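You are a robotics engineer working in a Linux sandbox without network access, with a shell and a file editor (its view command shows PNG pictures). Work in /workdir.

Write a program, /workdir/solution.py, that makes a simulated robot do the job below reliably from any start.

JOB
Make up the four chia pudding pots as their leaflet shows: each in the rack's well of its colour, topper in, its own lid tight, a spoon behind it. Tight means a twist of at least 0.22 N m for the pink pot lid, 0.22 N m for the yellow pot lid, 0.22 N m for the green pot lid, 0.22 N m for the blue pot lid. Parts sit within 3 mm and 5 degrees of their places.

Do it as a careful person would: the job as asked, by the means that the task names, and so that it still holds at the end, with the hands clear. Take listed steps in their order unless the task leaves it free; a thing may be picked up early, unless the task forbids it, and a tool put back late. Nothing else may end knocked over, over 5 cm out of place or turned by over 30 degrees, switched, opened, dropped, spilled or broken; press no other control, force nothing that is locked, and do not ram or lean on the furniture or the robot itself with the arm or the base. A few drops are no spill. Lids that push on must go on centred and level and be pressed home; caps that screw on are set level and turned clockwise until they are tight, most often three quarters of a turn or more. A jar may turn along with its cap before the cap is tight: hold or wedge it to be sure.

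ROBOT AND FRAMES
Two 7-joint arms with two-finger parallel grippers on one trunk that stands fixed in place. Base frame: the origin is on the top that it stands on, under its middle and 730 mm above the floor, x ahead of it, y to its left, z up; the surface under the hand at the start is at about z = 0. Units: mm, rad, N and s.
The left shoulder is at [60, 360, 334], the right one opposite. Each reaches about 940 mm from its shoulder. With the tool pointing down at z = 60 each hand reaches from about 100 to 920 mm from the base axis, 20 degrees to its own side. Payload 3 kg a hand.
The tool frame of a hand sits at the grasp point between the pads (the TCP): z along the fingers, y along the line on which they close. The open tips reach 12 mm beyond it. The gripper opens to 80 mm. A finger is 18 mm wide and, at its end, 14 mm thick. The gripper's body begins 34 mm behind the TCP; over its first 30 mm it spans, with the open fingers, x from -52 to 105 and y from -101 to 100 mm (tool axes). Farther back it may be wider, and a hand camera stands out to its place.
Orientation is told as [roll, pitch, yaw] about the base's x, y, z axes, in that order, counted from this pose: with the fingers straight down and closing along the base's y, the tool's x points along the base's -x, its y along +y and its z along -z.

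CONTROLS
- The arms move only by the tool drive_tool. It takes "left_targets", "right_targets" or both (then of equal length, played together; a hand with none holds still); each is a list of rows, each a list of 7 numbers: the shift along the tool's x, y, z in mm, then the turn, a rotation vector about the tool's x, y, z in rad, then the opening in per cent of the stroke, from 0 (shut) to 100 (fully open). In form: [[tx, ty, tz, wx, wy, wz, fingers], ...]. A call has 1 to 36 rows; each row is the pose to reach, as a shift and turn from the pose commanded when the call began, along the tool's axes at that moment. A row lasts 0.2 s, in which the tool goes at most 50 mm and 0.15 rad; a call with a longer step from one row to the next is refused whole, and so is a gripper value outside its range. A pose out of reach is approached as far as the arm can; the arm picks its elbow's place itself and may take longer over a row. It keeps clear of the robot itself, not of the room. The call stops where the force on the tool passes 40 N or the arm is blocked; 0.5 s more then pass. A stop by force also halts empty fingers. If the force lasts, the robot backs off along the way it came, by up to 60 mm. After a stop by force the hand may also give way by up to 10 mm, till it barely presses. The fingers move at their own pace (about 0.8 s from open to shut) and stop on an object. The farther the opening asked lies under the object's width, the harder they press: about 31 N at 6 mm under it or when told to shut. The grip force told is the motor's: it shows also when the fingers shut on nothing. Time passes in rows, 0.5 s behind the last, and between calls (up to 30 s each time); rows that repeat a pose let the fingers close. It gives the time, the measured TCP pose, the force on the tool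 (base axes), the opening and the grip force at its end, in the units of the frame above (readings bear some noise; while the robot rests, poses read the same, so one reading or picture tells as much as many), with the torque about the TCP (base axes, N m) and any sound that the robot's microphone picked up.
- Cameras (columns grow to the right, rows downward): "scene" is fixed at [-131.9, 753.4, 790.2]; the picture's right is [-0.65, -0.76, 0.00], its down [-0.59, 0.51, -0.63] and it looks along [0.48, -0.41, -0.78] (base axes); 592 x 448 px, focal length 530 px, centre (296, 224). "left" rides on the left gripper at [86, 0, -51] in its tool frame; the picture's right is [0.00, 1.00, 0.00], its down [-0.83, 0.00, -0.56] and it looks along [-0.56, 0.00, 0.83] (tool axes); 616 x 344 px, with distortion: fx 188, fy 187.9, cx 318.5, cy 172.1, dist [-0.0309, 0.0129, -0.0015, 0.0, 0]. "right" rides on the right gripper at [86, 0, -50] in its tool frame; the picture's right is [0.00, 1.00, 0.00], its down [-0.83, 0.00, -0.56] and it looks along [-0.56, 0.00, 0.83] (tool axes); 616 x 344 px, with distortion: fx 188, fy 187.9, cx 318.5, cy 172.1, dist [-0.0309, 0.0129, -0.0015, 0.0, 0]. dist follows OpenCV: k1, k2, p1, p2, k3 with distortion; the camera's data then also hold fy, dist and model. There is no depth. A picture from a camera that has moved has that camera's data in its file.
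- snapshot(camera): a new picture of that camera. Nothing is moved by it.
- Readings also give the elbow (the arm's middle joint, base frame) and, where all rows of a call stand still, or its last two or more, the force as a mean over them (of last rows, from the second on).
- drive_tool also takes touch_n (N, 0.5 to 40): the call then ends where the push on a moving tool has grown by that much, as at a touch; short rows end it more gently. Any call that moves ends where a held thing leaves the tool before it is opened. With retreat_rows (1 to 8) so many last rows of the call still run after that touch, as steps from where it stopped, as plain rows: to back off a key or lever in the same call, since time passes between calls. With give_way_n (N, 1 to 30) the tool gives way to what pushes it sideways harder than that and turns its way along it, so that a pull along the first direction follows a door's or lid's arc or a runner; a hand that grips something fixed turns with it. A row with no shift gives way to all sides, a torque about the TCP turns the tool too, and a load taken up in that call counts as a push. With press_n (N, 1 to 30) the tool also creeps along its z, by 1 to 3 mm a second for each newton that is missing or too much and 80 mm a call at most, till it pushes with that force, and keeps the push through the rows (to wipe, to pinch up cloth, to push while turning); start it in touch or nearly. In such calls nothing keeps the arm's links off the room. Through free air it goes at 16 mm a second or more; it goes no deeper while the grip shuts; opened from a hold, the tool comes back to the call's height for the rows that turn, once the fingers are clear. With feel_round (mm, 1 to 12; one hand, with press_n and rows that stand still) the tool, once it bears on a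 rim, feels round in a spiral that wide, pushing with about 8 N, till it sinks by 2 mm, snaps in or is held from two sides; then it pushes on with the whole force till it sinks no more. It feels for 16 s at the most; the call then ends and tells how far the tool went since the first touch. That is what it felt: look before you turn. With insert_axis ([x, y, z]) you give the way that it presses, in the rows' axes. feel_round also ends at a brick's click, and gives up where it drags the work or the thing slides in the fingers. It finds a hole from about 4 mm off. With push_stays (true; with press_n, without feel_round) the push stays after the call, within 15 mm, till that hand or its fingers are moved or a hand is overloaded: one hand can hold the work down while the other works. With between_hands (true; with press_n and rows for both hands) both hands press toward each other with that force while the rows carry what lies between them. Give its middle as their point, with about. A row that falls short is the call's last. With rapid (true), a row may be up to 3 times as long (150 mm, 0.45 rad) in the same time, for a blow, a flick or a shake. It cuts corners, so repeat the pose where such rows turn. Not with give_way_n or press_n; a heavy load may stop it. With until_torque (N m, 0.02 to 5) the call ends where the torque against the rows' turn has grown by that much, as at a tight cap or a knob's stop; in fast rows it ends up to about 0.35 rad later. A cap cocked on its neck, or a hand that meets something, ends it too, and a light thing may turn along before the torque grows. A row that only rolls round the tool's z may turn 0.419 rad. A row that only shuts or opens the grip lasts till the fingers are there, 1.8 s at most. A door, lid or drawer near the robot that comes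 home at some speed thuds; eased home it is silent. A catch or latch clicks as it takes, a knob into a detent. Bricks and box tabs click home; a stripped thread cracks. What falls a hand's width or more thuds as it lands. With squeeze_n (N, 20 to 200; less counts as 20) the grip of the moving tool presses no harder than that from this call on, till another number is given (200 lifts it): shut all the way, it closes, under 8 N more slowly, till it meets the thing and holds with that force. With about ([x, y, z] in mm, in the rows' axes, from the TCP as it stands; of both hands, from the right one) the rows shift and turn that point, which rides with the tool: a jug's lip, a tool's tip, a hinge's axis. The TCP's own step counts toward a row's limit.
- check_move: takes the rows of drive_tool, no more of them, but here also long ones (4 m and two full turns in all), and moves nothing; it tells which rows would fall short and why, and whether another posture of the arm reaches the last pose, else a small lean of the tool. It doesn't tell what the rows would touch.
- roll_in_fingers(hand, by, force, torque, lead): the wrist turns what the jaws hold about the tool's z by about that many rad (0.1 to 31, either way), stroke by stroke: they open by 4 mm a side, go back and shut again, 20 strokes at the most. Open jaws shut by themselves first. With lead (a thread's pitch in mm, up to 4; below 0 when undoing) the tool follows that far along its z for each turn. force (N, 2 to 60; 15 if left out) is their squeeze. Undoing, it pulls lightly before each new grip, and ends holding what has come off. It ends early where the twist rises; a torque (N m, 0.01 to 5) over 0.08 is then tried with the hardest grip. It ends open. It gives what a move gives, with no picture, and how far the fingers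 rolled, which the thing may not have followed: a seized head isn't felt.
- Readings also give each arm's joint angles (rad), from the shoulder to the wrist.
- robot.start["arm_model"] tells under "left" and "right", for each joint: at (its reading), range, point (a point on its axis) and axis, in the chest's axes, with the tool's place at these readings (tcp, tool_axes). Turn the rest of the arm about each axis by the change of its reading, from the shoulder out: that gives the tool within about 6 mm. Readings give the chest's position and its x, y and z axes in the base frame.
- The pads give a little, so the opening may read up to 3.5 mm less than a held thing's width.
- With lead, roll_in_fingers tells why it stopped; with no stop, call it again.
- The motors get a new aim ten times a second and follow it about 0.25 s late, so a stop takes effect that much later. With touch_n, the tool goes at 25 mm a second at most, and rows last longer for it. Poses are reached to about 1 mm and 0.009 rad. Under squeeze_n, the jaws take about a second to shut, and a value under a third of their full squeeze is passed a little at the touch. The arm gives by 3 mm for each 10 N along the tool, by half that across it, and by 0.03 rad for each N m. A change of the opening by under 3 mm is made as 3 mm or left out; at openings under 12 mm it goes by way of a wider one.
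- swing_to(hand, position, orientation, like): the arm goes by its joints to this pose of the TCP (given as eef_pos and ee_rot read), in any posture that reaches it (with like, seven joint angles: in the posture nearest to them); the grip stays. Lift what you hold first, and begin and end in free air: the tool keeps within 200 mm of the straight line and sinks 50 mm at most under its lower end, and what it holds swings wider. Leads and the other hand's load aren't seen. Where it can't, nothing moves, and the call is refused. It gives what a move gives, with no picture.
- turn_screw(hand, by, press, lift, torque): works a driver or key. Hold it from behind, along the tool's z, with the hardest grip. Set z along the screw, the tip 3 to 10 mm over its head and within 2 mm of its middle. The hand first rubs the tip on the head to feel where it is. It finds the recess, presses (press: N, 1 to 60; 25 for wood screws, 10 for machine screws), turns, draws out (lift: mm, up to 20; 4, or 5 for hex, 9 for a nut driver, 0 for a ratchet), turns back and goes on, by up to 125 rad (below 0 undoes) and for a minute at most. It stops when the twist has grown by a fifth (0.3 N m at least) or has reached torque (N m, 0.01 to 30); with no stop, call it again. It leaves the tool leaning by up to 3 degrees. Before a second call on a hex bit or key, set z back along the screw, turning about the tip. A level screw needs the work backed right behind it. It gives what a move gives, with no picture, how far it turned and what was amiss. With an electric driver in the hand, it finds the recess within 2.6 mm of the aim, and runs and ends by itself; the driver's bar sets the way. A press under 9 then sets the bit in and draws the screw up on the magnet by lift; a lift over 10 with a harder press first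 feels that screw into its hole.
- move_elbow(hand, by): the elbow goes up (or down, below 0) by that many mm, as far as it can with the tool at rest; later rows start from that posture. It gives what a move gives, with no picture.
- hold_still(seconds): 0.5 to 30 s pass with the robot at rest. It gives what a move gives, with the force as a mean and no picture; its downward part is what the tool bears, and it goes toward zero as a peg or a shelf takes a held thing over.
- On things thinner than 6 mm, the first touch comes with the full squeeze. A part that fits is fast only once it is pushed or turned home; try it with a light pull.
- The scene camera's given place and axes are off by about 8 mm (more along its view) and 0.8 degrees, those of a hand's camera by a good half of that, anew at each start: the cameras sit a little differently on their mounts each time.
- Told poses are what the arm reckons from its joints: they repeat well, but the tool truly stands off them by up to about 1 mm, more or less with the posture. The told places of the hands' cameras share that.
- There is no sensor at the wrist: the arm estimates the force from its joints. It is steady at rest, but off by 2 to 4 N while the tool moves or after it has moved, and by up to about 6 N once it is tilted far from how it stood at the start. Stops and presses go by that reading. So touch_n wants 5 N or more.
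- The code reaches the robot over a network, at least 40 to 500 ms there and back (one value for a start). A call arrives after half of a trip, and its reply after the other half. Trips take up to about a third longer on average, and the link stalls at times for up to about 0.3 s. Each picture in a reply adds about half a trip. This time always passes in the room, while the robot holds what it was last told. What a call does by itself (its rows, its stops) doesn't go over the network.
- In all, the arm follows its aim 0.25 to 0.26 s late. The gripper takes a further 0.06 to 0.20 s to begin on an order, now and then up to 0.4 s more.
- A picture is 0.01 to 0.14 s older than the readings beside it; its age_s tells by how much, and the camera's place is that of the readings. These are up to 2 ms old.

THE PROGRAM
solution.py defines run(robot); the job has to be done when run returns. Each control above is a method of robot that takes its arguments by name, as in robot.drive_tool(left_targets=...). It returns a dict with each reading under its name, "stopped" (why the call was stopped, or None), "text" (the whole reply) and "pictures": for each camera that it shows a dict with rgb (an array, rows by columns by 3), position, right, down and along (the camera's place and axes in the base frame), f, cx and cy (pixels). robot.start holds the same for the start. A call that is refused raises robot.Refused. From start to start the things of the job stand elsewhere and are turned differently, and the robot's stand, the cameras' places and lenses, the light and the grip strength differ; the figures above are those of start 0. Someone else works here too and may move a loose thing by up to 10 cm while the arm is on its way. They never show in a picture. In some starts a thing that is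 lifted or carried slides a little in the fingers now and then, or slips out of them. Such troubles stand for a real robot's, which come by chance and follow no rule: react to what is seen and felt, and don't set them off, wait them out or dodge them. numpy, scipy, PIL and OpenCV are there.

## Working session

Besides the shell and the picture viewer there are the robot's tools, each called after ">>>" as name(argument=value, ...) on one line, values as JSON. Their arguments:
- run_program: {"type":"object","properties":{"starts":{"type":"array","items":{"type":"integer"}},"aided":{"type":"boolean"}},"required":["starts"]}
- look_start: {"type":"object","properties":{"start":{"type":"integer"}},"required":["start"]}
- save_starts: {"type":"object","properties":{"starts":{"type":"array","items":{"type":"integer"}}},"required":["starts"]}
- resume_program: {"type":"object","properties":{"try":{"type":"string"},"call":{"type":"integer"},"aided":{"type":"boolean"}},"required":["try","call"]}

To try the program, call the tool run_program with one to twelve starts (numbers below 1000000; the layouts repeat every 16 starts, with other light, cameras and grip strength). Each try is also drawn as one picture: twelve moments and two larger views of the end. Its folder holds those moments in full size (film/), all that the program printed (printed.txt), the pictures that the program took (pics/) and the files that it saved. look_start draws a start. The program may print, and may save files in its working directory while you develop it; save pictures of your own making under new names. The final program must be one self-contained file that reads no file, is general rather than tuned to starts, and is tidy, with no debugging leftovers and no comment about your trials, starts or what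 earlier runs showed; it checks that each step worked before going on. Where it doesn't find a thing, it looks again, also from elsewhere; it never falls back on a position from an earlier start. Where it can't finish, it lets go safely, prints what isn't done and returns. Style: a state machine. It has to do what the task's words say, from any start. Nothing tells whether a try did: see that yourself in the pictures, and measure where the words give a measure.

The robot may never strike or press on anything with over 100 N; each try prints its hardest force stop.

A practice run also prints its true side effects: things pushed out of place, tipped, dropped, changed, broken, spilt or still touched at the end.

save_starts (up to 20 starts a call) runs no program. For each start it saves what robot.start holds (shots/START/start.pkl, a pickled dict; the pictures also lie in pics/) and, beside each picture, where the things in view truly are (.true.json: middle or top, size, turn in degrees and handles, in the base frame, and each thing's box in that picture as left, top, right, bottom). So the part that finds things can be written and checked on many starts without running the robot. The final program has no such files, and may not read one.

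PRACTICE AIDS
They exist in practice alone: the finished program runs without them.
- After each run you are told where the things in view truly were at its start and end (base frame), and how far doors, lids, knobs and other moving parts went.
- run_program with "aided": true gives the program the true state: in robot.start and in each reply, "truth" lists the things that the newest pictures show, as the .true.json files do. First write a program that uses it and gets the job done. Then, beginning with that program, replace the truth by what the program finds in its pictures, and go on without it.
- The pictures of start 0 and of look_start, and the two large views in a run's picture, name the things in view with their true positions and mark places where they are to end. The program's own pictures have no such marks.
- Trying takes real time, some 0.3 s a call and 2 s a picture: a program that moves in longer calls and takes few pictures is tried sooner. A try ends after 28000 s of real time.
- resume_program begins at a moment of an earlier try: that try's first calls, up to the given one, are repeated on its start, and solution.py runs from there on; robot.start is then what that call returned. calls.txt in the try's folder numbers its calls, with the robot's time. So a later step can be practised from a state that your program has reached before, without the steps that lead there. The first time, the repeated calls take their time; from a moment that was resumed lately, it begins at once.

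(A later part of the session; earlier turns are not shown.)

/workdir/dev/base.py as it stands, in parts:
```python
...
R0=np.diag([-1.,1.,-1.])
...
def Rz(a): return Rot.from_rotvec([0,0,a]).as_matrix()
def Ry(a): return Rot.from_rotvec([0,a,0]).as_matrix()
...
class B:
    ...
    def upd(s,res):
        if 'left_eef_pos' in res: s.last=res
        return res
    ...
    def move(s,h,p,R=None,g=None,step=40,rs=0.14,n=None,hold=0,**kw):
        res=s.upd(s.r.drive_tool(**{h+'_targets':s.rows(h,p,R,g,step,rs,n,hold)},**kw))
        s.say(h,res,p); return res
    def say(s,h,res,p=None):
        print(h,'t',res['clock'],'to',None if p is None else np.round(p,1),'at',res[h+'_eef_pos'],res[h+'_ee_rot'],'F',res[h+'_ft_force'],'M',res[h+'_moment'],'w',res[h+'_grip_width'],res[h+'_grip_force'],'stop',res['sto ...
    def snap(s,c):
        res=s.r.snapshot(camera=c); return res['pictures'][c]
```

View /workdir/v/a.png

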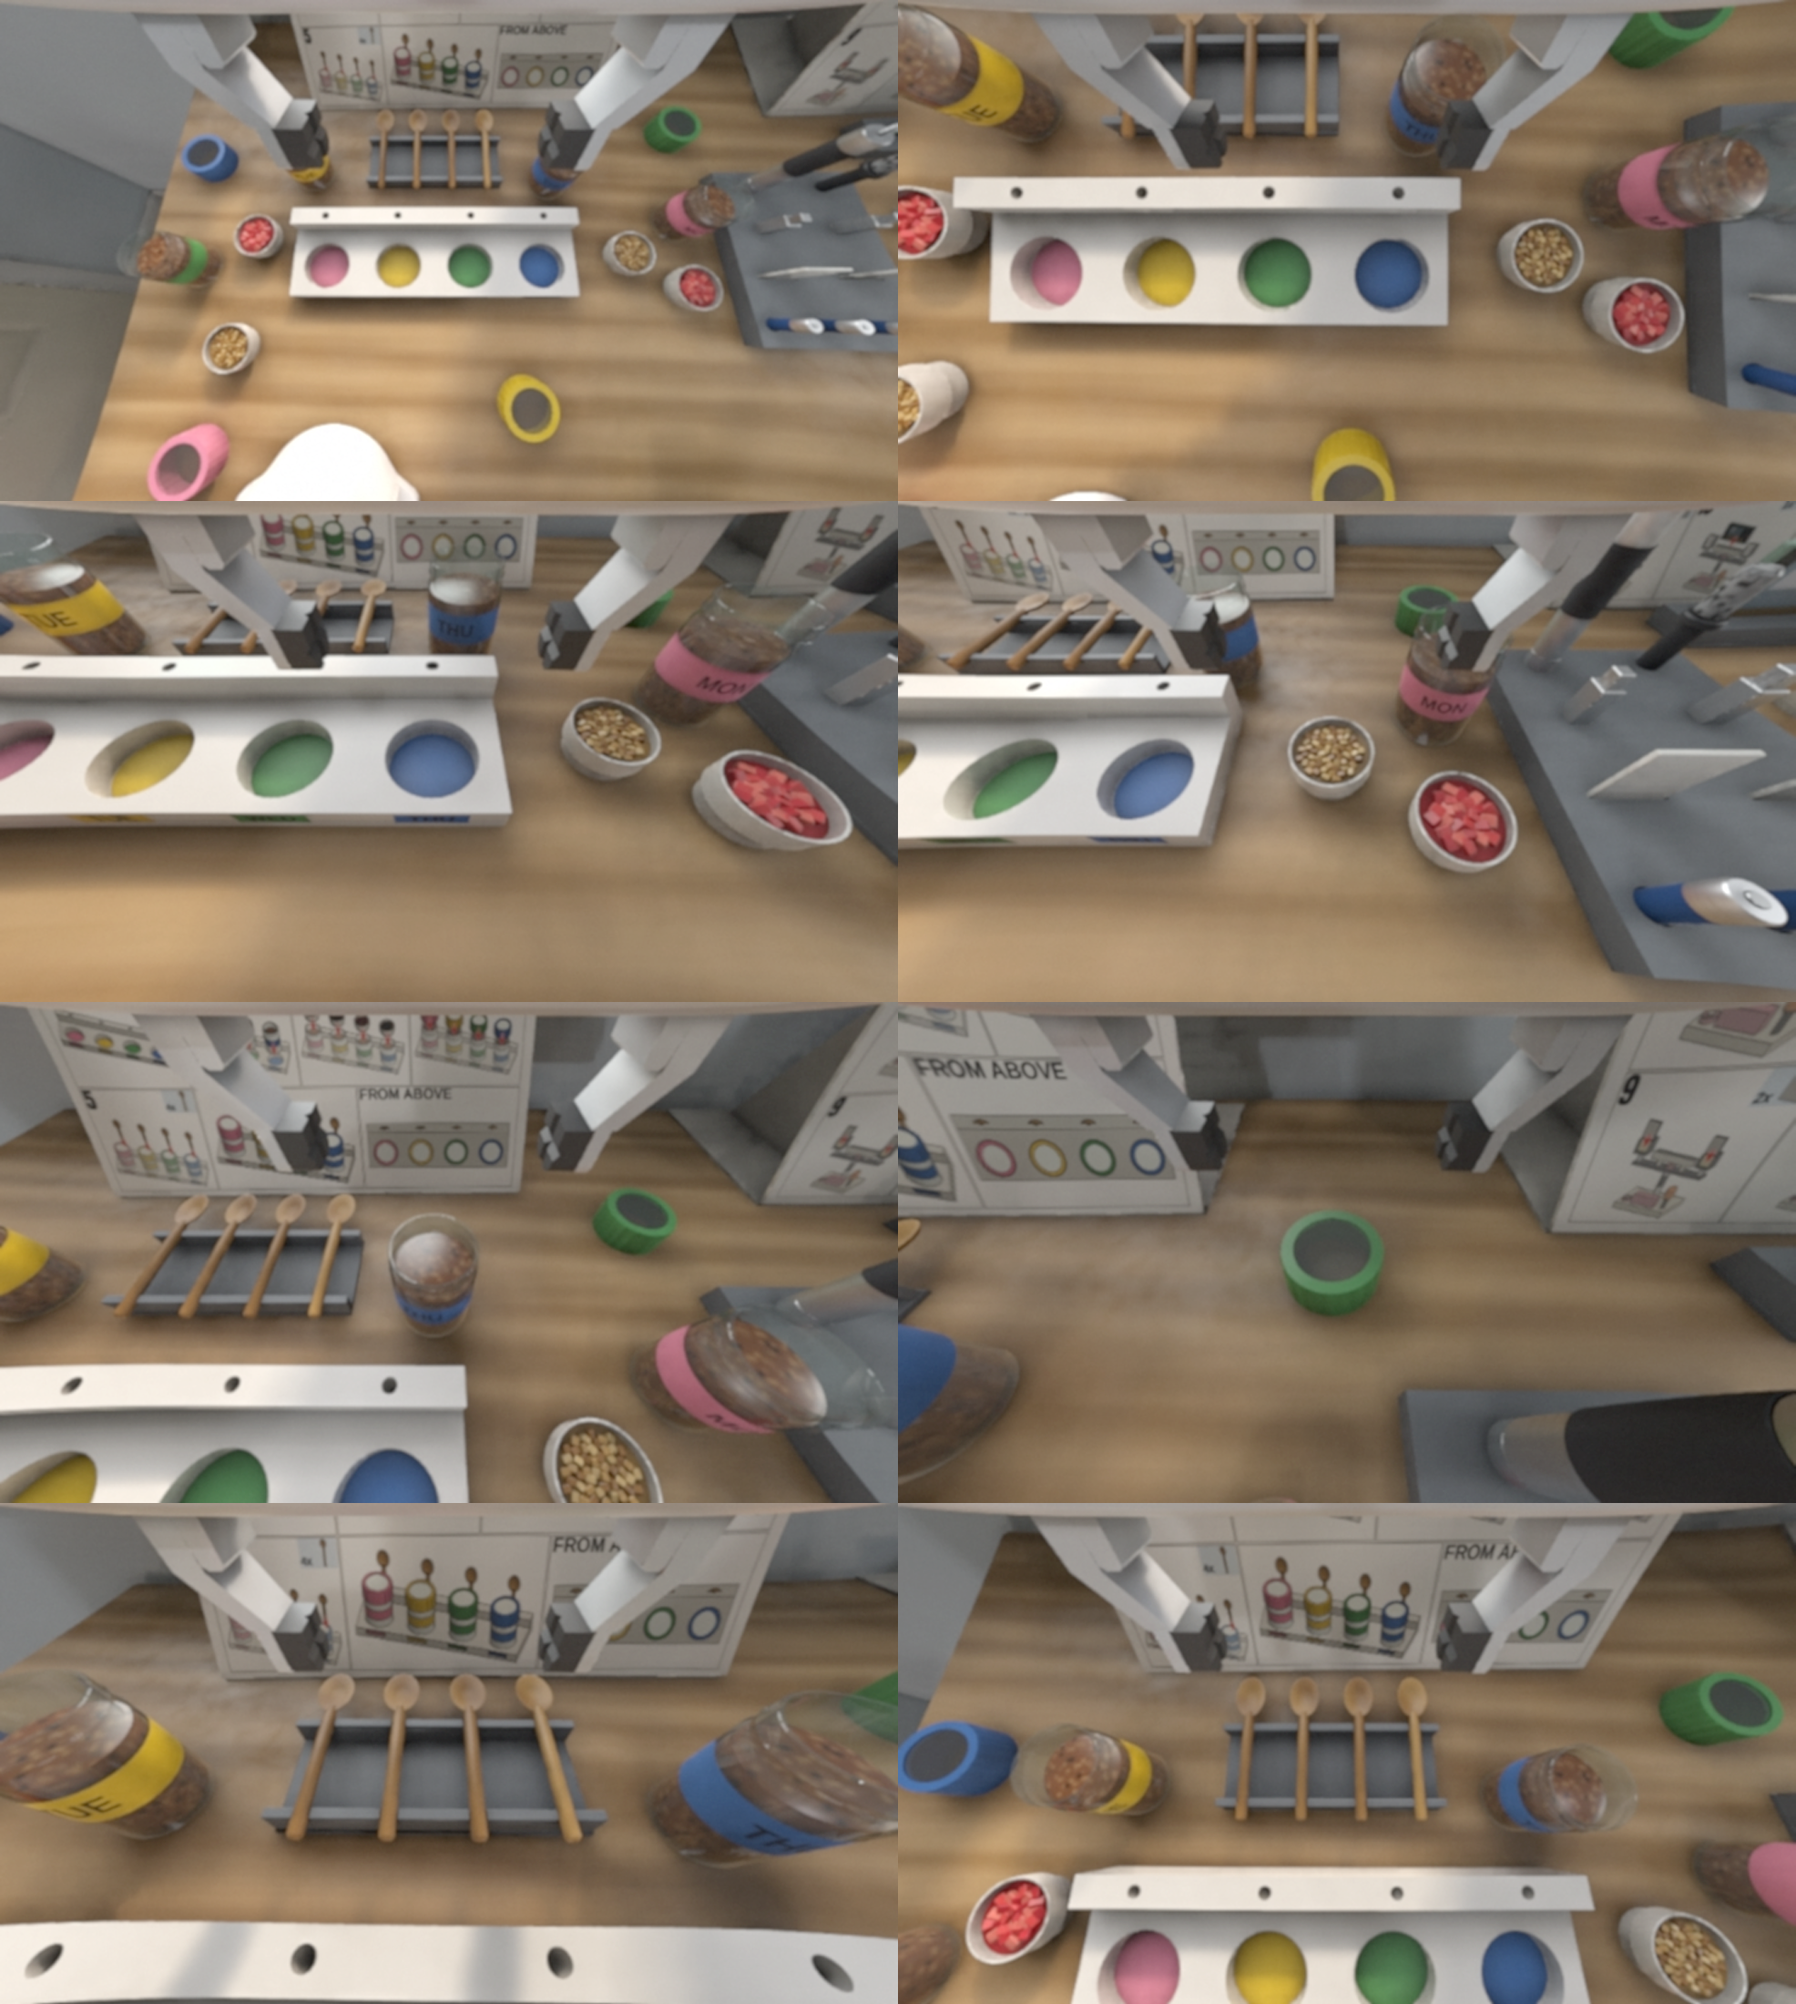

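```bash
cd /workdir; cat dev/base.py - > solution.py <<'E'
def run(robot):
    b=B(robot)
    h='right'
    def go(p,R=R0,h='right',**kw):
        b.move(h,p,R,**kw); 
    def grip(g,**kw):
        r=b.upd(robot.drive_tool(right_targets=[[0,0,0,0,0,0,g]],**kw)); b.g[h]=g; b.say(h,r)
    Rl=Rz(-math.pi/2)@Ry(-math.radians(50))@R0
    cam=np.array([330,121+170,165]); 
    b.move('left',[330,330,300],Rz(-math.pi/2)@R0)
    b.move('left',cam-Rl@np.array([86,0,-51.])+[0,60,0],Rl)
    Ry90=Rz(math.pi/2)@R0
    def show():
        go([330,121,180],R0)
        b.snap('right')
        go([330,141,180],Ry90)
        b.snap('left')
        go([308,121,150],R0)
    go([429,97,200]); go([429,97,100]); go([429,97,62]); grip(0)
    b.snap(h)
    go([429,97,150]); show()
    go([308,121,95]); go([308,121,95]); b.snap(h)
    go([308,121,55],touch_n=8,step=4); print(b.last['text'])
    b.snap(h)
    grip(100); go([308,121,130]); b.snap(h)
    # topper
    go([323,11,130]); go([323,11,50],Ry90@np.eye(3)); go([323,11,22],Ry90); grip(0); b.snap(h)
    go([323,11,150],Ry90); show()
    go([308,121,115]); go([308,121,115]); b.snap(h)
    go([308,121,70],touch_n=6,step=4); print(b.last['text'])
    b.snap(h)
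    grip(100); go([308,121,150]); b.snap(h); b.snap('left')
    # lid
    go([506,-87,200]); go([506,-87,50]); go([506,-87,18]); grip(0); b.snap(h)
    go([506,-87,180]); show()
    go([308,121,125]); go([308,121,125]); b.snap(h)
    go([308,121,70],touch_n=6,step=4); print(b.last['text'])
    b.snap(h)
E
```

```text
(no output)
```

>>> run_program(starts=[0], aided=true)

```text
start 0: the program ran to its end; ended at 90 s after 57 calls; force stops 0; side effects: cp lid2 is still touched; picture: runs/005_start0/film.png
truly, at the start (base frame, mm): white pot rack middle [323.0, 250.0, 20.0], turned -90.0 degrees; pink pudding pot middle [370.0, -64.0, 39.0], turned -104.0 degrees; bamboo spoon middle [471.0, 319.0, 20.0], turned 90.0 degrees; yellow pudding pot middle [442.0, 415.0, 39.0], turned -78.0 degrees; granola topper middle [213.0, 480.0, 13.0], turned -117.0 degrees; bamboo spoon middle [471.0, 273.0, 20.0], turned 90.0 degrees; green pudding pot middle [310.0, 547.0, 39.0], turned 106.0 degrees; strawberry topper middle [345.0, 470.0, 13.0], turned -93.0 degrees; bamboo spoon middle [471.0, 227.0, 20.0], turned 90.0 degrees; blue pudding pot middle [429.0, 97.0, 39.0], turned -107.0 degrees; granola topper middle [323.0, 11.0, 13.0], turned -89.0 degrees; bamboo spoon middle [471.0, 181.0, 20.0], turned 90.0 degrees; pink pot lid middle [100.0, 504.0, 14.0], turned -139.0 degrees; green pot lid middle [506.0, -87.0, 14.0], turned 72.0 degrees; blue pot lid middle [460.0, 560.0, 14.0], turned -71.0 degrees; grey spoon comb middle [455.0, 250.0, 10.0], turned -90.0 degrees
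truly, at the end (base frame, mm): white pot rack middle [323.0, 250.0, 20.0], turned -90.0 degrees; pink pudding pot middle [370.0, -64.0, 39.0], turned -104.0 degrees; strawberry topper middle [281.0, -59.0, 13.0], turned 85.0 degrees; bamboo spoon middle [471.0, 319.0, 20.0], turned 90.0 degrees; yellow pudding pot middle [442.0, 415.0, 39.0], turned -78.0 degrees; granola topper middle [213.0, 480.0, 13.0], turned -117.0 degrees; bamboo spoon middle [471.0, 273.0, 20.0], turned 90.0 degrees; green pudding pot middle [310.0, 547.0, 39.0], turned 106.0 degrees; strawberry topper middle [345.0, 470.0, 13.0], turned -93.0 degrees; bamboo spoon middle [471.0, 227.0, 20.0], turned 90.0 degrees; blue pudding pot middle [308.0, 122.0, 45.0], turned -107.0 degrees; granola topper middle [308.0, 122.0, 84.0], turned -178.0 degrees; bamboo spoon middle [471.0, 181.0, 20.0], turned 90.0 degrees; pink pot lid middle [100.0, 504.0, 14.0], turned -139.0 degrees; yellow pot lid middle [153.0, 148.0, 14.0], turned -113.0 degrees; green pot lid middle [309.0, 121.0, 111.0], turned 73.0 degrees
1, 0.545, 0.113, 2.272, -0.175, 0.332, 0.675] []
right t 74.5 to [506 -87 180] at [505.7, -87.6, 179.7] [0.004, -0.002, 0.005] F [-0.9, -0.4, -1.4] M [0.05, -0.01, 0.07] w 58.7 31.1 stop None q [0.344, 0.154, 0.202, 2.314, -0.045, 0.675, 0.576] []
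right t 76.8 to [330 121 180] at [330.8, 121.9, 180.5] [0.0, 0.002, -0.002] F [-0.2, -2.0, 0.3] M [0.42, -0.02, 0.07] w 58.7 31.0 stop None q [0.674, 0.243, 0.387, 2.201, -0.134, 0.721, 1.154] []
right t 80.7 to [330 141 180] at [329.9, 140.3, 179.8] [0.0, 0.007, 1.567] F [-0.9, -0.9, 0.2] M [0.18, -0.07, -0.13] w 58.7 30.9 stop None q [0.496, 0.321, 0.592, 2.133, -0.265, 0.761, -0.309] []
right t 84.6 to [308 121 150] at [308.2, 121.8, 150.2] [0.002, -0.002, 0.009] F [-0.8, -0.3, -0.7] M [0.01, 0.03, 0.21] w 58.7 30.7 stop None q [0.731, 0.276, 0.36, 2.25, -0.164, 0.635, 1.203] []
right t 85.7 to [308 121 125] at [307.7, 121.0, 124.2] [0.002, -0.002, -0.005] F [-0.2, -1.1, -0.3] M [0.18, 0.04, 0.16] w 58.7 31.3 stop None q [0.747, 0.332, 0.339, 2.255, -0.201, 0.579, 1.241] []
right t 86.8 to [308 121 125] at [307.8, 120.7, 125.6] [0.002, -0.002, -0.005] F [-0.8, -0.8, 0.5] M [0.1, -0.01, 0.08] w 58.7 31.6 stop None q [0.745, 0.328, 0.339, 2.255, -0.199, 0.581, 1.239] []
right t 89.2 to [308 121  70] at [308.5, 120.6, 115.5] [0.0, 0.0, 0.004] F [-0.2, -2.1, 2.0] M [0.18, 0.06, 0.13] w 58.7 31.6 stop stopped in row 4 (right hand): the force on the tool changed by as much as was asked; the commanded pose now lies on the row's line, as far along as the tool got q [0.749, 0.353, 0.332, 2.251, -0.211, 0.565, 1.237] []
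clock: 89.2
left_eef_pos: [329.3, 256.6, 198.1]
left_ee_rot: [-0.005, -0.873, -1.569]
left_ft_force: [1.1, 1.2, -0.8]
left_moment: [-0.33, 0.02, -0.09]
left_grip_width: 79.9
left_grip_force: 0.0
left_joint angles: [-0.042, -0.476, -0.019, 3.019, 1.079, 1.037, -2.424]
left_elbow: [-11.9, 359.0, 652.9]
right_eef_pos: [308.5, 120.6, 115.5]
right_ee_rot: [0.0, 0.0, 0.004]
right_ft_force: [-0.2, -2.1, 2.0]
right_moment: [0.18, 0.06, 0.13]
right_grip_width: 58.7
right_grip_force: 31.6
right_joint angles: [0.749, 0.353, 0.332, 2.251, -0.211, 0.565, 1.237]
right_elbow: [175.0, -216.1, 604.1]
right joints allow a turn about the tool's z of: [1.571, -5.411]
chest position: [0.1, -0.0, 334.1]
chest axes: [[1.0, 0.0, 0.0], [0.0, 1.0, 0.0], [0.0, 0.0, 1.0]]
stopped in row 4 (right hand): the force on the tool changed by as much as was asked; the commanded pose now lies on the row's line, as far along as the tool got
```

```bash
cd /workdir; grep -E '^(right|left) t' runs/005_start0/printed.txt | cut -c1-170; cat > pm.py <<'E'
import cv2,glob,numpy as np,sys
# pm.py rundir pattern start count cols scale
d,pat=sys.argv[1],sys.argv[2]; s,n,cols,sc=int(sys.argv[3]),int(sys.argv[4]),int(sys.argv[5]),float(sys.argv[6])
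fs=[f for f in sorted(glob.glob(f'{d}/pics/*{pat}.png'),key=lambda f:int(f.split('/')[-1].split('_')[0])) if '/000_' not in f and 'scene' not in f][s:s+n]
ims=[]
for f in fs:
    i=cv2.imread(f)[::-1,::-1]
    if len(sys.argv)>7:
        x0,y0,x1,y1=map(int,sys.argv[7].split(',')); i=i[y0:y1,x0:x1]
    i=cv2.resize(i,None,fx=sc,fy=sc,interpolation=cv2.INTER_CUBIC)
    i=(255*(i/255.)**0.75).astype(np.uint8); cv2.putText(i,f.split('/')[-1],(5,18),0,0.6,(0,255,255),2); ims.append(i)
while len(ims)%cols: ims.append(np.zeros_like(ims[0]))
cv2.imwrite('v/a.png',np.vstack([np.hstack(ims[i:i+cols]) for i in range(0,len(ims),cols)]))
E
python3 pm.py runs/005_start0 '' 0 20 4 1.6 150,0,450,230
```

```text
left t 3.2 to [330 330 300] at [330.2, 330.0, 300.3] [0.003, 0.0, -1.569] F [0.5, 0.5, -1.1] M [0.05, 0.02, 0.05] w 79.9 0.1 stop None q [0.255, -0.925, -0.143, 2.915, -0
left t 5.5 to [330.  256.7 198.1] at [329.3, 256.7, 198.2] [-0.007, -0.874, -1.566] F [0.0, 1.8, -1.7] M [-0.59, 0.09, -0.01] w 79.9 0.0 stop None q [-0.042, -0.476, -0.0
right t 7.4 to [429  97 200] at [429.1, 97.1, 199.8] [-0.002, -0.002, 0.0] F [0.0, -1.8, -0.6] M [0.37, 0.02, 0.21] w 79.9 0.0 stop None q [0.738, 0.284, 0.159, 2.059, -0
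right t 8.9 to [429  97 100] at [428.8, 96.9, 99.9] [0.0, 0.0, 0.0] F [-1.8, -0.8, -0.6] M [0.12, -0.26, 0.28] w 79.9 0.0 stop None q [0.752, 0.471, 0.138, 2.079, -0.11, 
right t 10.0 to [429  97  62] at [429.2, 97.5, 62.7] [0.0, 0.0, 0.0] F [-1.2, -1.3, 0.1] M [0.23, -0.19, 0.2] w 79.9 0.0 stop None q [0.763, 0.555, 0.124, 2.063, -0.127, 
right t 12.0 to None at [429.1, 97.2, 62.5] [0.0, 0.0, 0.0] F [-1.2, -1.7, 0.1] M [0.27, -0.18, 0.2] w 53.5 30.9 stop None q [0.764, 0.553, 0.122, 2.065, -0.129, 0.529, 0
right t 14.2 to [429  97 150] at [429.1, 96.8, 149.7] [-0.002, 0.002, 0.0] F [-0.9, -1.2, -1.6] M [0.17, 0.06, -0.02] w 53.5 31.0 stop None q [0.74, 0.372, 0.154, 2.079, 
right t 15.7 to [330 121 180] at [329.3, 120.6, 179.8] [0.0, 0.0, 0.0] F [-0.2, -1.6, -1.3] M [0.43, 0.01, -0.01] w 53.5 30.4 stop None q [0.841, 0.227, 0.22, 2.21, -0.07
right t 19.6 to [330 141 180] at [330.4, 142.2, 180.9] [0.0, -0.002, 1.567] F [-0.4, -0.7, -2.4] M [0.08, 0.05, 0.08] w 53.5 31.2 stop None q [0.66, 0.293, 0.426, 2.135, 
right t 23.6 to [308 121 150] at [307.9, 120.0, 150.1] [0.003, -0.004, 0.01] F [-1.8, -0.7, -1.9] M [0.22, 0.06, 0.16] w 53.5 31.0 stop None q [0.869, 0.26, 0.222, 2.26, 
right t 24.9 to [308 121  95] at [307.9, 121.4, 94.1] [-0.003, 0.002, -0.007] F [0.0, -0.5, -1.8] M [0.16, -0.05, 0.19] w 53.5 30.8 stop None q [0.89, 0.391, 0.194, 2.246
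right t 26.0 to [308 121  95] at [308.0, 120.4, 95.6] [-0.004, 0.004, 0.002] F [0.0, -0.8, -2.0] M [0.15, -0.02, 0.07] w 53.5 30.9 stop None q [0.887, 0.386, 0.197, 2.248
right t 29.3 to [308 121  55] at [308.7, 121.2, 68.6] [0.002, -0.003, 0.002] F [-1.1, -0.1, -1.2] M [0.03, 0.01, 0.06] w 53.5 31.2 stop stopped in row 9 (right hand): the
right t 31.3 to None at [308.7, 121.2, 68.6] [0.002, -0.003, 0.002] F [-1.2, -0.1, -0.3] M [0.06, 0.0, 0.07] w 79.9 0.1 stop None q [0.904, 0.452, 0.175, 2.239, -0.175, 0
right t 32.6 to [308 121 130] at [307.4, 120.8, 129.8] [0.002, -0.002, 0.0] F [-1.4, -1.1, -0.9] M [0.22, -0.03, 0.03] w 79.9 0.0 stop None q [0.874, 0.305, 0.215, 2.258,
right t 34.7 to [323  11 130] at [322.8, 10.9, 130.3] [0.003, 0.002, -0.002] F [-1.0, -0.9, -0.3] M [0.05, 0.14, 0.19] w 79.9 0.0 stop None q [0.749, 0.108, 0.197, 2.555,
right t 38.0 to [323  11  50] at [322.9, 11.0, 49.4] [0.005, 0.006, 1.571] F [-1.8, -1.5, 1.0] M [0.17, -0.02, 0.31] w 79.9 0.0 stop None q [0.555, 0.37, 0.33, 2.508, -0.
right t 39.1 to [323  11  22] at [323.0, 11.2, 22.1] [0.0, -0.002, 1.566] F [-0.3, -0.4, -1.0] M [0.1, -0.08, 0.04] w 79.9 0.0 stop None q [0.618, 0.45, 0.251, 2.485, -0.
right t 41.1 to None at [322.7, 11.0, 22.1] [0.0, -0.002, 1.567] F [-0.1, -0.3, -1.0] M [0.1, -0.07, 0.04] w 50.5 31.1 stop None q [0.62, 0.449, 0.25, 2.485, -0.459, 0.24
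right t 43.4 to [323  11 150] at [322.5, 10.9, 149.7] [-0.002, -0.007, 1.576] F [0.0, -2.3, -0.5] M [0.3, 0.14, 0.02] w 50.5 30.6 stop None q [0.407, 0.061, 0.539, 2.557,
right t 46.6 to [330 121 180] at [330.4, 121.9, 179.3] [-0.009, -0.004, 0.002] F [-0.1, -2.2, -1.0] M [0.32, -0.02, 0.02] w 50.5 31.1 stop None q [0.661, 0.248, 0.401, 2.
right t 50.5 to [330 141 180] at [330.3, 141.1, 180.8] [0.005, -0.007, 1.56] F [-1.7, -1.0, 0.9] M [0.23, -0.32, 0.02] w 50.5 31.4 stop None q [0.473, 0.323, 0.614, 2.136
right t 54.4 to [308 121 150] at [308.5, 120.0, 150.6] [0.0, -0.004, 0.009] F [-0.1, -1.2, 0.6] M [0.24, -0.02, 0.19] w 50.5 30.5 stop None q [0.716, 0.274, 0.374, 2.255,
right t 55.5 to [308 121 115] at [308.0, 121.2, 114.6] [-0.005, 0.0, -0.004] F [-1.6, -1.0, 0.2] M [0.11, -0.12, 0.31] w 50.5 31.2 stop None q [0.74, 0.358, 0.344, 2.246,
right t 56.7 to [308 121 115] at [307.6, 120.6, 114.2] [-0.005, 0.0, -0.002] F [-1.2, -1.3, -0.3] M [0.2, -0.09, 0.3] w 50.5 30.7 stop None q [0.738, 0.358, 0.344, 2.25, 
right t 59.5 to [308 121  70] at [308.2, 121.3, 96.4] [0.007, 0.002, -0.002] F [-0.9, 0.8, 0.4] M [-0.07, 0.03, 0.13] w 50.5 31.5 stop stopped in row 7 (right hand): the 
right t 61.7 to None at [308.3, 121.4, 96.3] [0.007, 0.002, 0.007] F [-1.0, 0.5, -0.2] M [-0.06, 0.03, 0.11] w 79.5 0.0 stop None q [0.747, 0.4, 0.328, 2.25, -0.246, 0.52
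right t 63.1 to [308 121 150] at [307.6, 120.4, 150.4] [-0.001, 0.002, -0.002] F [-1.7, -2.3, 0.7] M [0.37, -0.12, 0.05] w 79.5 0.1 stop None q [0.717, 0.276, 0.374, 2.25
right t 67.0 to [506 -87 200] at [505.6, -87.0, 200.5] [-0.001, 0.002, -0.002] F [-0.5, -0.9, -0.7] M [0.06, 0.18, -0.05] w 79.5 0.1 stop None q [0.354, 0.115, 0.195, 2.2
right t 68.7 to [506 -87  50] at [506.3, -86.9, 49.4] [-0.004, -0.004, -0.002] F [-1.2, -1.8, 0.0] M [0.19, -0.3, 0.11] w 79.5 0.1 stop None q [0.403, 0.463, 0.127, 2.293
right t 69.8 to [506 -87  18] at [505.6, -86.7, 18.3] [0.003, 0.001, -0.002] F [-0.6, -0.8, 0.2] M [0.12, -0.05, 0.17] w 79.5 0.0 stop None q [0.41, 0.545, 0.115, 2.272, 
right t 71.8 to None at [505.6, -87.0, 18.3] [0.001, 0.001, -0.002] F [-0.5, -1.0, 0.2] M [0.15, -0.04, 0.18] w 58.7 30.8 stop None q [0.41, 0.545, 0.113, 2.272, -0.175, 
right t 74.5 to [506 -87 180] at [505.7, -87.6, 179.7] [0.004, -0.002, 0.005] F [-0.9, -0.4, -1.4] M [0.05, -0.01, 0.07] w 58.7 31.1 stop None q [0.344, 0.154, 0.202, 2.3
right t 76.8 to [330 121 180] at [330.8, 121.9, 180.5] [0.0, 0.002, -0.002] F [-0.2, -2.0, 0.3] M [0.42, -0.02, 0.07] w 58.7 31.0 stop None q [0.674, 0.243, 0.387, 2.201,
right t 80.7 to [330 141 180] at [329.9, 140.3, 179.8] [0.0, 0.007, 1.567] F [-0.9, -0.9, 0.2] M [0.18, -0.07, -0.13] w 58.7 30.9 stop None q [0.496, 0.321, 0.592, 2.133,
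right t 84.6 to [308 121 150] at [308.2, 121.8, 150.2] [0.002, -0.002, 0.009] F [-0.8, -0.3, -0.7] M [0.01, 0.03, 0.21] w 58.7 30.7 stop None q [0.731, 0.276, 0.36, 2.25,
right t 85.7 to [308 121 125] at [307.7, 121.0, 124.2] [0.002, -0.002, -0.005] F [-0.2, -1.1, -0.3] M [0.18, 0.04, 0.16] w 58.7 31.3 stop None q [0.747, 0.332, 0.339, 2.2
right t 86.8 to [308 121 125] at [307.8, 120.7, 125.6] [0.002, -0.002, -0.005] F [-0.8, -0.8, 0.5] M [0.1, -0.01, 0.08] w 58.7 31.6 stop None q [0.745, 0.328, 0.339, 2.25
right t 89.2 to [308 121  70] at [308.5, 120.6, 115.5] [0.0, 0.0, 0.004] F [-0.2, -2.1, 2.0] M [0.18, 0.06, 0.13] w 58.7 31.6 stop stopped in row 4 (right hand): the forc
```

View /workdir/v/a.png

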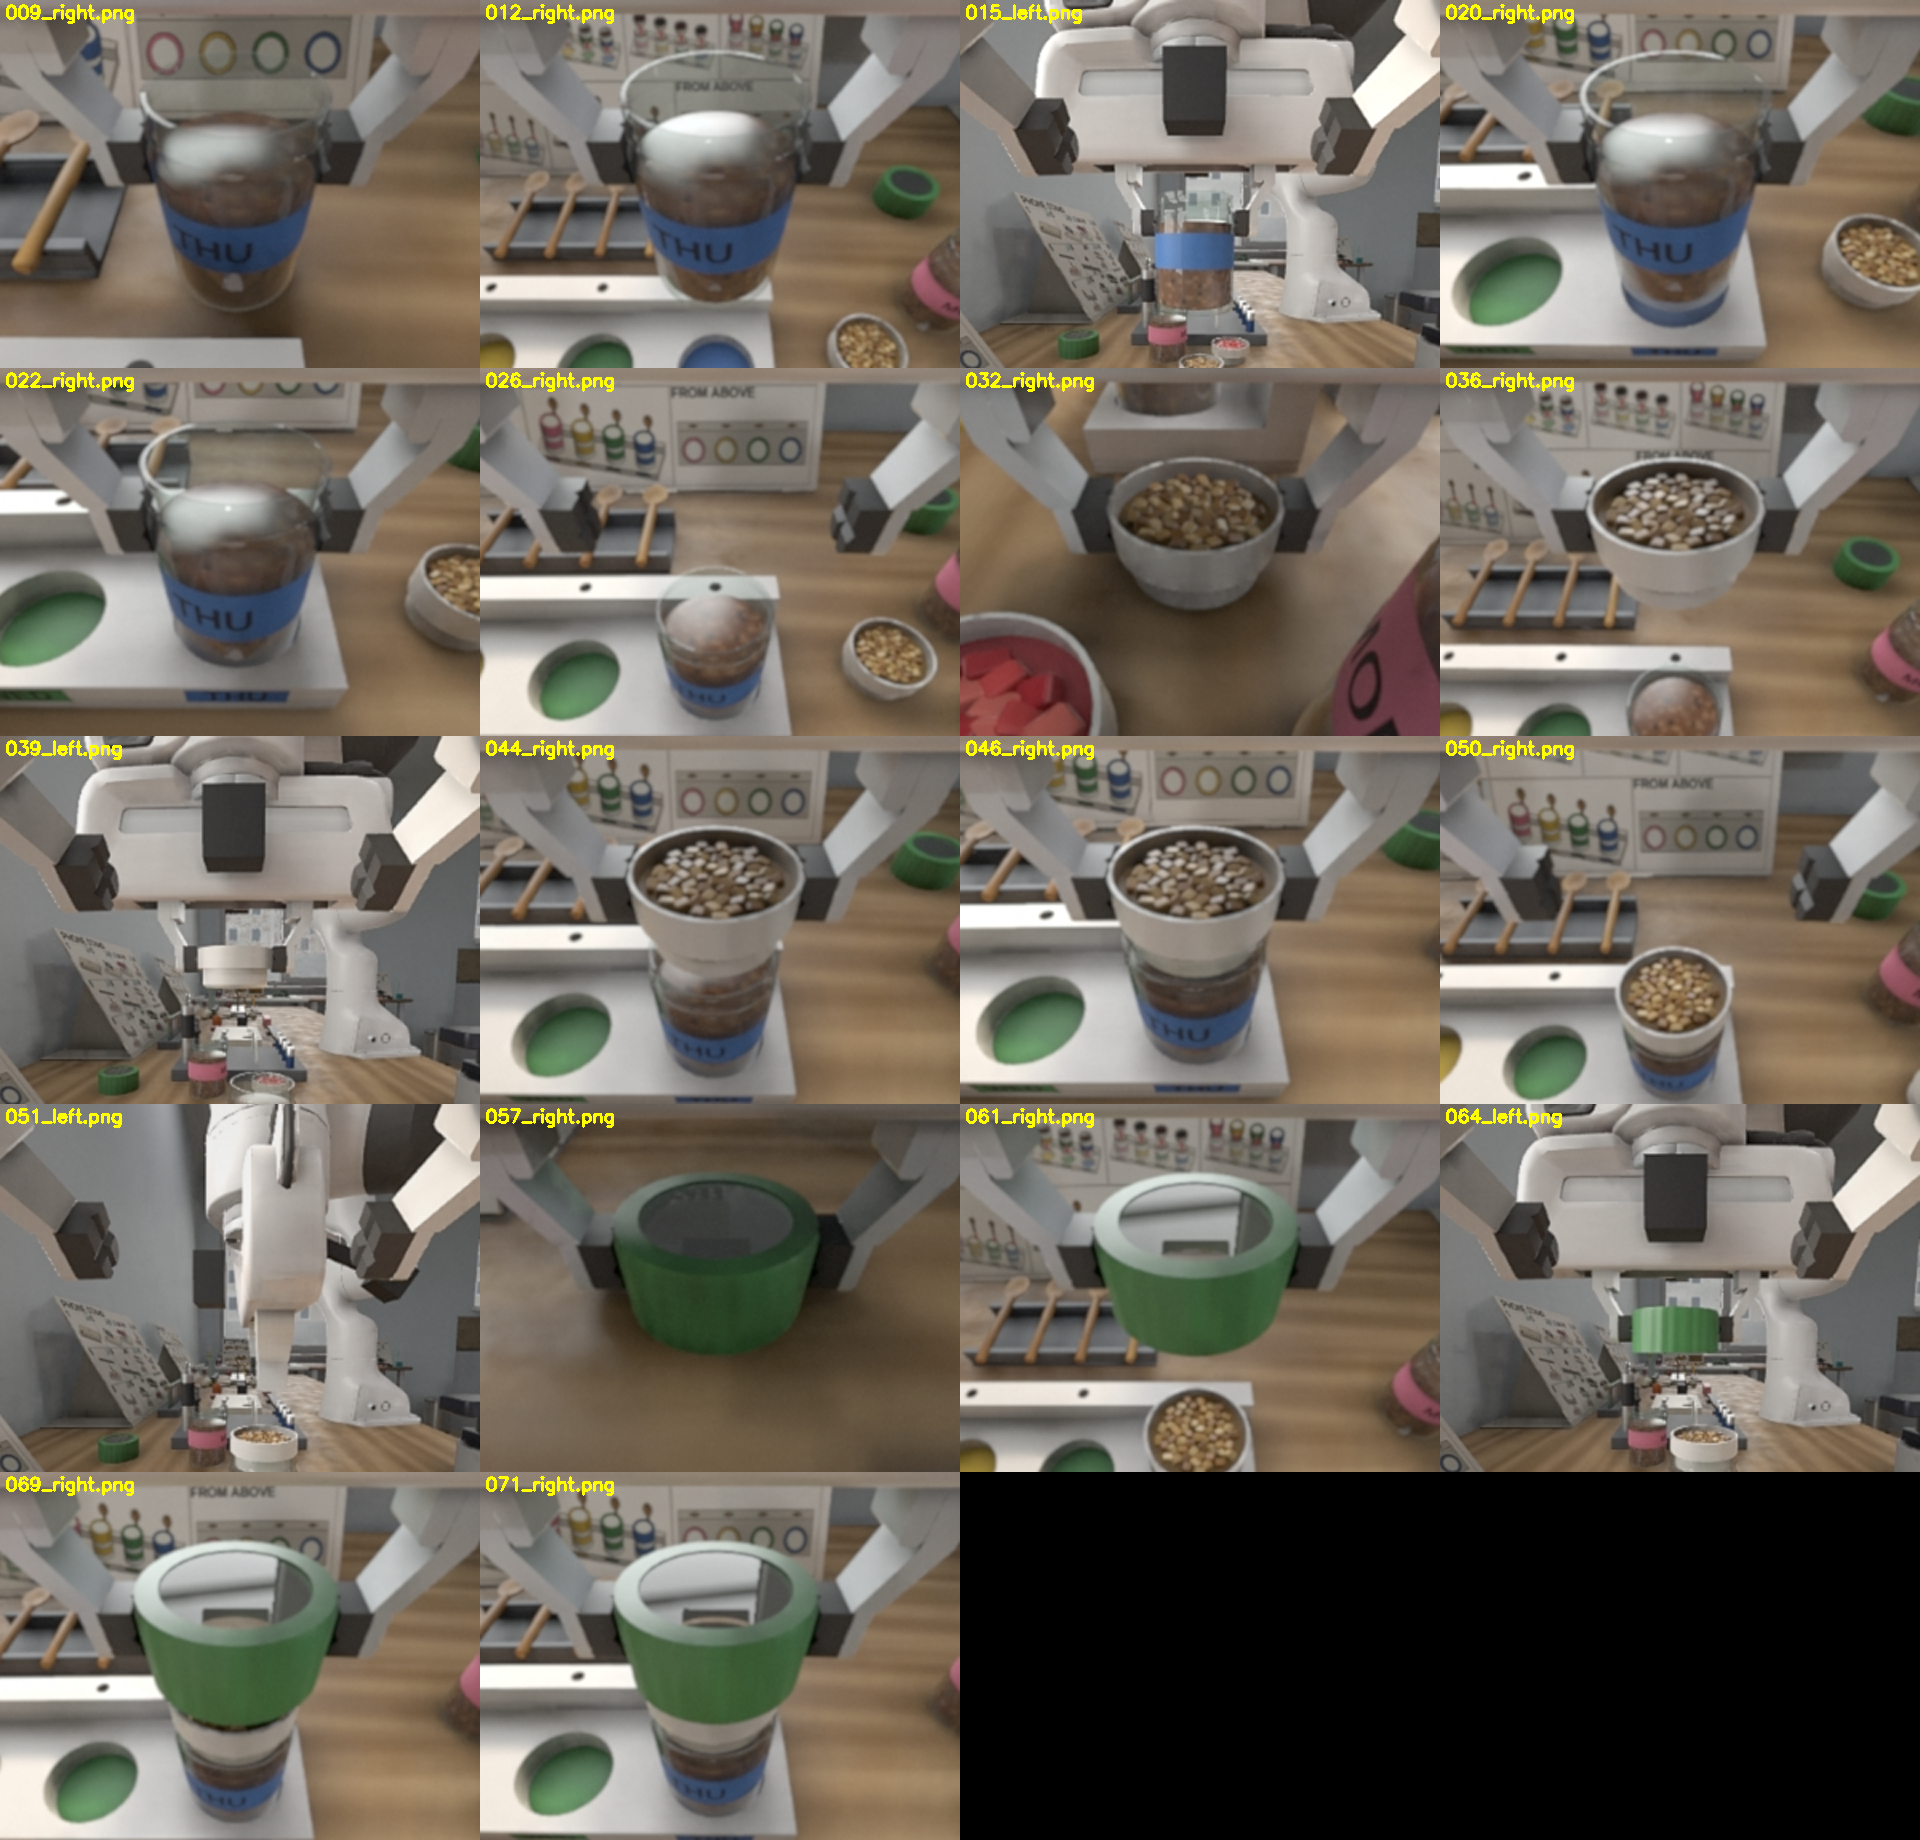

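```bash
cd /workdir; tail -4 runs/005_start0/calls.txt; cat dev/base.py - > solution.py <<'E'
def extra(r):
    L=r['text'].split('\n'); i=[k for k,l in enumerate(L) if l.startswith('chest axes')]
    print('   >>',L[i[0]+1:] if i else L, [k for k in r if not k.startswith(('left_','right_','chest')) and k not in ('text','stopped','clock','pictures','truth')])
def tr(b):
    r=b.r.snapshot(camera='right')
    print('   TRUTH',[(t['name'],t['centre'],t['yaw'],t['tilt']) for t in r['truth'] if np.hypot(t['centre'][0]-308,t['centre'][1]-121)<20 or 'rack' in t['name']], [ (k,v) for t in r['truth'] for k,v in t.items() if k not in ('name','centre','size','yaw','tilt','foot_top_z','box')])
def run(robot):
    b=B(robot)
    h='right'; b.g[h]=0
    r=b.upd(robot.drive_tool(right_targets=[[0,0,0,0,0,0,0]]*3,press_n=10,feel_round=3)); b.say(h,r); extra(r); tr(b)
    for k in range(4):
        r=b.upd(robot.drive_tool(right_targets=[[0,0,0,0,0,.1*i,0] for i in range(1,4)],press_n=10,until_torque=.3)); b.say(h,r); extra(r); tr(b)
    r=b.upd(robot.roll_in_fingers(hand=h,by=6,force=30,torque=.3,lead=3)); b.say(h,r); extra(r); tr(b)
E
```

```text
54 86.8 s drive_tool
55 87.2 s snapshot
56 89.2 s drive_tool
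57 89.6 s snapshot
```

>>> resume_program(try="runs/005_start0", call=57, aided=true)

```text
start 0: the program ran to its end; ended at 142 s after 12 calls; force stops 0; side effects: cp lid2 is still touched; picture: runs/006_start0/film.png
truly, at the start (base frame, mm): white pot rack middle [323.0, 250.0, 20.0], turned -90.0 degrees; pink pudding pot middle [370.0, -64.0, 39.0], turned -104.0 degrees; bamboo spoon middle [471.0, 319.0, 20.0], turned 90.0 degrees; yellow pudding pot middle [442.0, 415.0, 39.0], turned -78.0 degrees; granola topper middle [213.0, 480.0, 13.0], turned -117.0 degrees; bamboo spoon middle [471.0, 273.0, 20.0], turned 90.0 degrees; green pudding pot middle [310.0, 547.0, 39.0], turned 106.0 degrees; strawberry topper middle [345.0, 470.0, 13.0], turned -93.0 degrees; bamboo spoon middle [471.0, 227.0, 20.0], turned 90.0 degrees; blue pudding pot middle [429.0, 97.0, 39.0], turned -107.0 degrees; granola topper middle [323.0, 11.0, 13.0], turned -89.0 degrees; bamboo spoon middle [471.0, 181.0, 20.0], turned 90.0 degrees; pink pot lid middle [100.0, 504.0, 14.0], turned -139.0 degrees; green pot lid middle [506.0, -87.0, 14.0], turned 72.0 degrees; blue pot lid middle [460.0, 560.0, 14.0], turned -71.0 degrees; grey spoon comb middle [455.0, 250.0, 10.0], turned -90.0 degrees
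truly, at the end (base frame, mm): white pot rack middle [322.0, 249.0, 20.0], turned -91.0 degrees; pink pudding pot middle [370.0, -64.0, 39.0], turned -104.0 degrees; strawberry topper middle [281.0, -59.0, 13.0], turned 85.0 degrees; bamboo spoon middle [471.0, 319.0, 20.0], turned 90.0 degrees; yellow pudding pot middle [442.0, 415.0, 39.0], turned -78.0 degrees; granola topper middle [213.0, 480.0, 13.0], turned -117.0 degrees; bamboo spoon middle [471.0, 273.0, 20.0], turned 90.0 degrees; green pudding pot middle [310.0, 547.0, 39.0], turned 106.0 degrees; strawberry topper middle [345.0, 470.0, 13.0], turned -93.0 degrees; bamboo spoon middle [471.0, 227.0, 20.0], turned 90.0 degrees; blue pudding pot middle [303.0, 119.0, 47.0], turned 116.0 degrees; granola topper middle [301.0, 117.0, 86.0], turned 46.0 degrees; bamboo spoon middle [471.0, 181.0, 20.0], turned 90.0 degrees; pink pot lid middle [100.0, 504.0, 14.0], turned -139.0 degrees; yellow pot lid middle [153.0, 148.0, 14.0], turned -113.0 degrees; green pot lid middle [301.0, 117.0, 92.0], turned -158.0 degrees
0, 121.0, 45.0], -107.0, 0), ('granola topper', [308.0, 121.0, 84.0], -178.0, 0), ('green pot lid', [308.0, 121.0, 91.0], 73.0, 0)] []
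right t 106.2 to None at [306.9, 121.8, 95.8] [0.0, -0.018, -0.286] F [-2.5, -3.3, 9.4] M [0.04, 0.03, 0.21] w 58.7 30.9 stop None q [0.845, 0.391, 0.241, 2.248, -0.218, 0.52, 1.545] []
   >> [] ["right joints allow a turn about the tool's z of"]
   TRUTH [('white pot rack', [323.0, 250.0, 20.0], -90.0, 0), ('blue pudding pot', [308.0, 122.0, 45.0], -110.0, 0), ('granola topper', [308.0, 122.0, 84.0], 180.0, 0), ('green pot lid', [308.0, 122.0, 91.0], 56.0, 0)] []
right t 108.3 to None at [307.2, 122.1, 95.6] [0.0, -0.017, -0.59] F [-2.8, -4.9, 9.8] M [-0.02, -0.13, 0.22] w 58.7 31.0 stop None q [0.904, 0.387, 0.183, 2.244, -0.173, 0.524, 1.815] []
   >> [] ["right joints allow a turn about the tool's z of"]
   TRUTH [('white pot rack', [323.0, 250.0, 20.0], -90.0, 0), ('blue pudding pot', [308.0, 122.0, 45.0], -110.0, 0), ('granola topper', [308.0, 122.0, 84.0], 180.0, 0), ('green pot lid', [308.0, 122.0, 91.0], 39.0, 0)] []
right t 110.4 to None at [307.3, 122.0, 95.5] [0.003, -0.014, -0.889] F [-0.6, -2.5, 10.7] M [-0.16, 0.17, 0.06] w 58.7 30.7 stop None q [0.96, 0.384, 0.131, 2.246, -0.126, 0.52, 2.079] []
   >> [] ["right joints allow a turn about the tool's z of"]
   TRUTH [('white pot rack', [323.0, 250.0, 20.0], -90.0, 0), ('blue pudding pot', [308.0, 122.0, 45.0], -110.0, 0), ('granola topper', [308.0, 122.0, 84.0], 179.0, 0), ('green pot lid', [308.0, 122.0, 91.0], 22.0, 0)] []
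right t 112.5 to None at [307.9, 122.4, 95.5] [0.004, -0.009, -1.192] F [0.3, -1.9, 9.7] M [0.2, 0.06, -0.07] w 58.7 30.9 stop None q [1.51, 0.415, -0.391, 2.238, 0.29, 0.538, 2.091] []
   >> [] ["right joints allow a turn about the tool's z of"]
   TRUTH [('white pot rack', [323.0, 250.0, 20.0], -90.0, 0), ('blue pudding pot', [308.0, 122.0, 45.0], -111.0, 0), ('granola topper', [308.0, 122.0, 84.0], 179.0, 0), ('green pot lid', [308.0, 122.0, 91.0], 4.0, 0)] []
right t 141.1 to None at [306.9, 120.4, 94.4] [-0.01, -0.014, -0.917] F [0.2, -0.3, -2.1] M [0.23, -0.18, 0.12] w 74.1 0.0 stop None q [1.29, 0.389, -0.183, 2.243, 0.12, 0.534, 1.932] []
   >> ['fingers rolled: 6.004', 'strokes: 3'] ['fingers rolled', 'strokes']
   TRUTH [('white pot rack', [322.0, 249.0, 20.0], -91.0, 0), ('blue pudding pot', [303.0, 119.0, 47.0], 116.0, 4), ('granola topper', [301.0, 117.0, 86.0], 46.0, 4), ('green pot lid', [301.0, 117.0, 92.0], -158.0, 4)] []
```

```bash
cd /workdir; head -4 runs/006_start0/printed.txt | cut -c1-600
```

```text
right t 104.1 to None at [306.9, 121.1, 96.5] [-0.005, -0.016, 0.011] F [0.1, -1.6, 1.0] M [0.12, -0.03, 0.24] w 58.7 30.9 stop stopped in row 3 (right hand): it sank and bears again, or is held from two sides; the commanded pose is now the measured one q [0.784, 0.394, 0.298, 2.25, -0.258, 0.525, 1.274] []
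   >> ['stopped in row 3 (right hand): it sank and bears again, or is held from two sides; the commanded pose is now the measured one'] ["right joints allow a turn about the tool's z of", 'the right tool went since the first touch', 'stopped in row 3 (right hand)']
   TRUTH [('white pot rack', [323.0, 250.0, 20.0], -90.0, 0), ('blue pudding pot', [307.0, 121.0, 45.0], -107.0, 0), ('granola topper', [308.0, 121.0, 84.0], -178.0, 0), ('green pot lid', [308.0, 121.0, 91.0], 73.0, 0)] []
right t 106.2 to None at [306.9, 121.8, 95.8] [0.0, -0.018, -0.286] F [-2.5, -3.3, 9.4] M [0.04, 0.03, 0.21] w 58.7 30.9 stop None q [0.845, 0.391, 0.241, 2.248, -0.218, 0.52, 1.545] []
```

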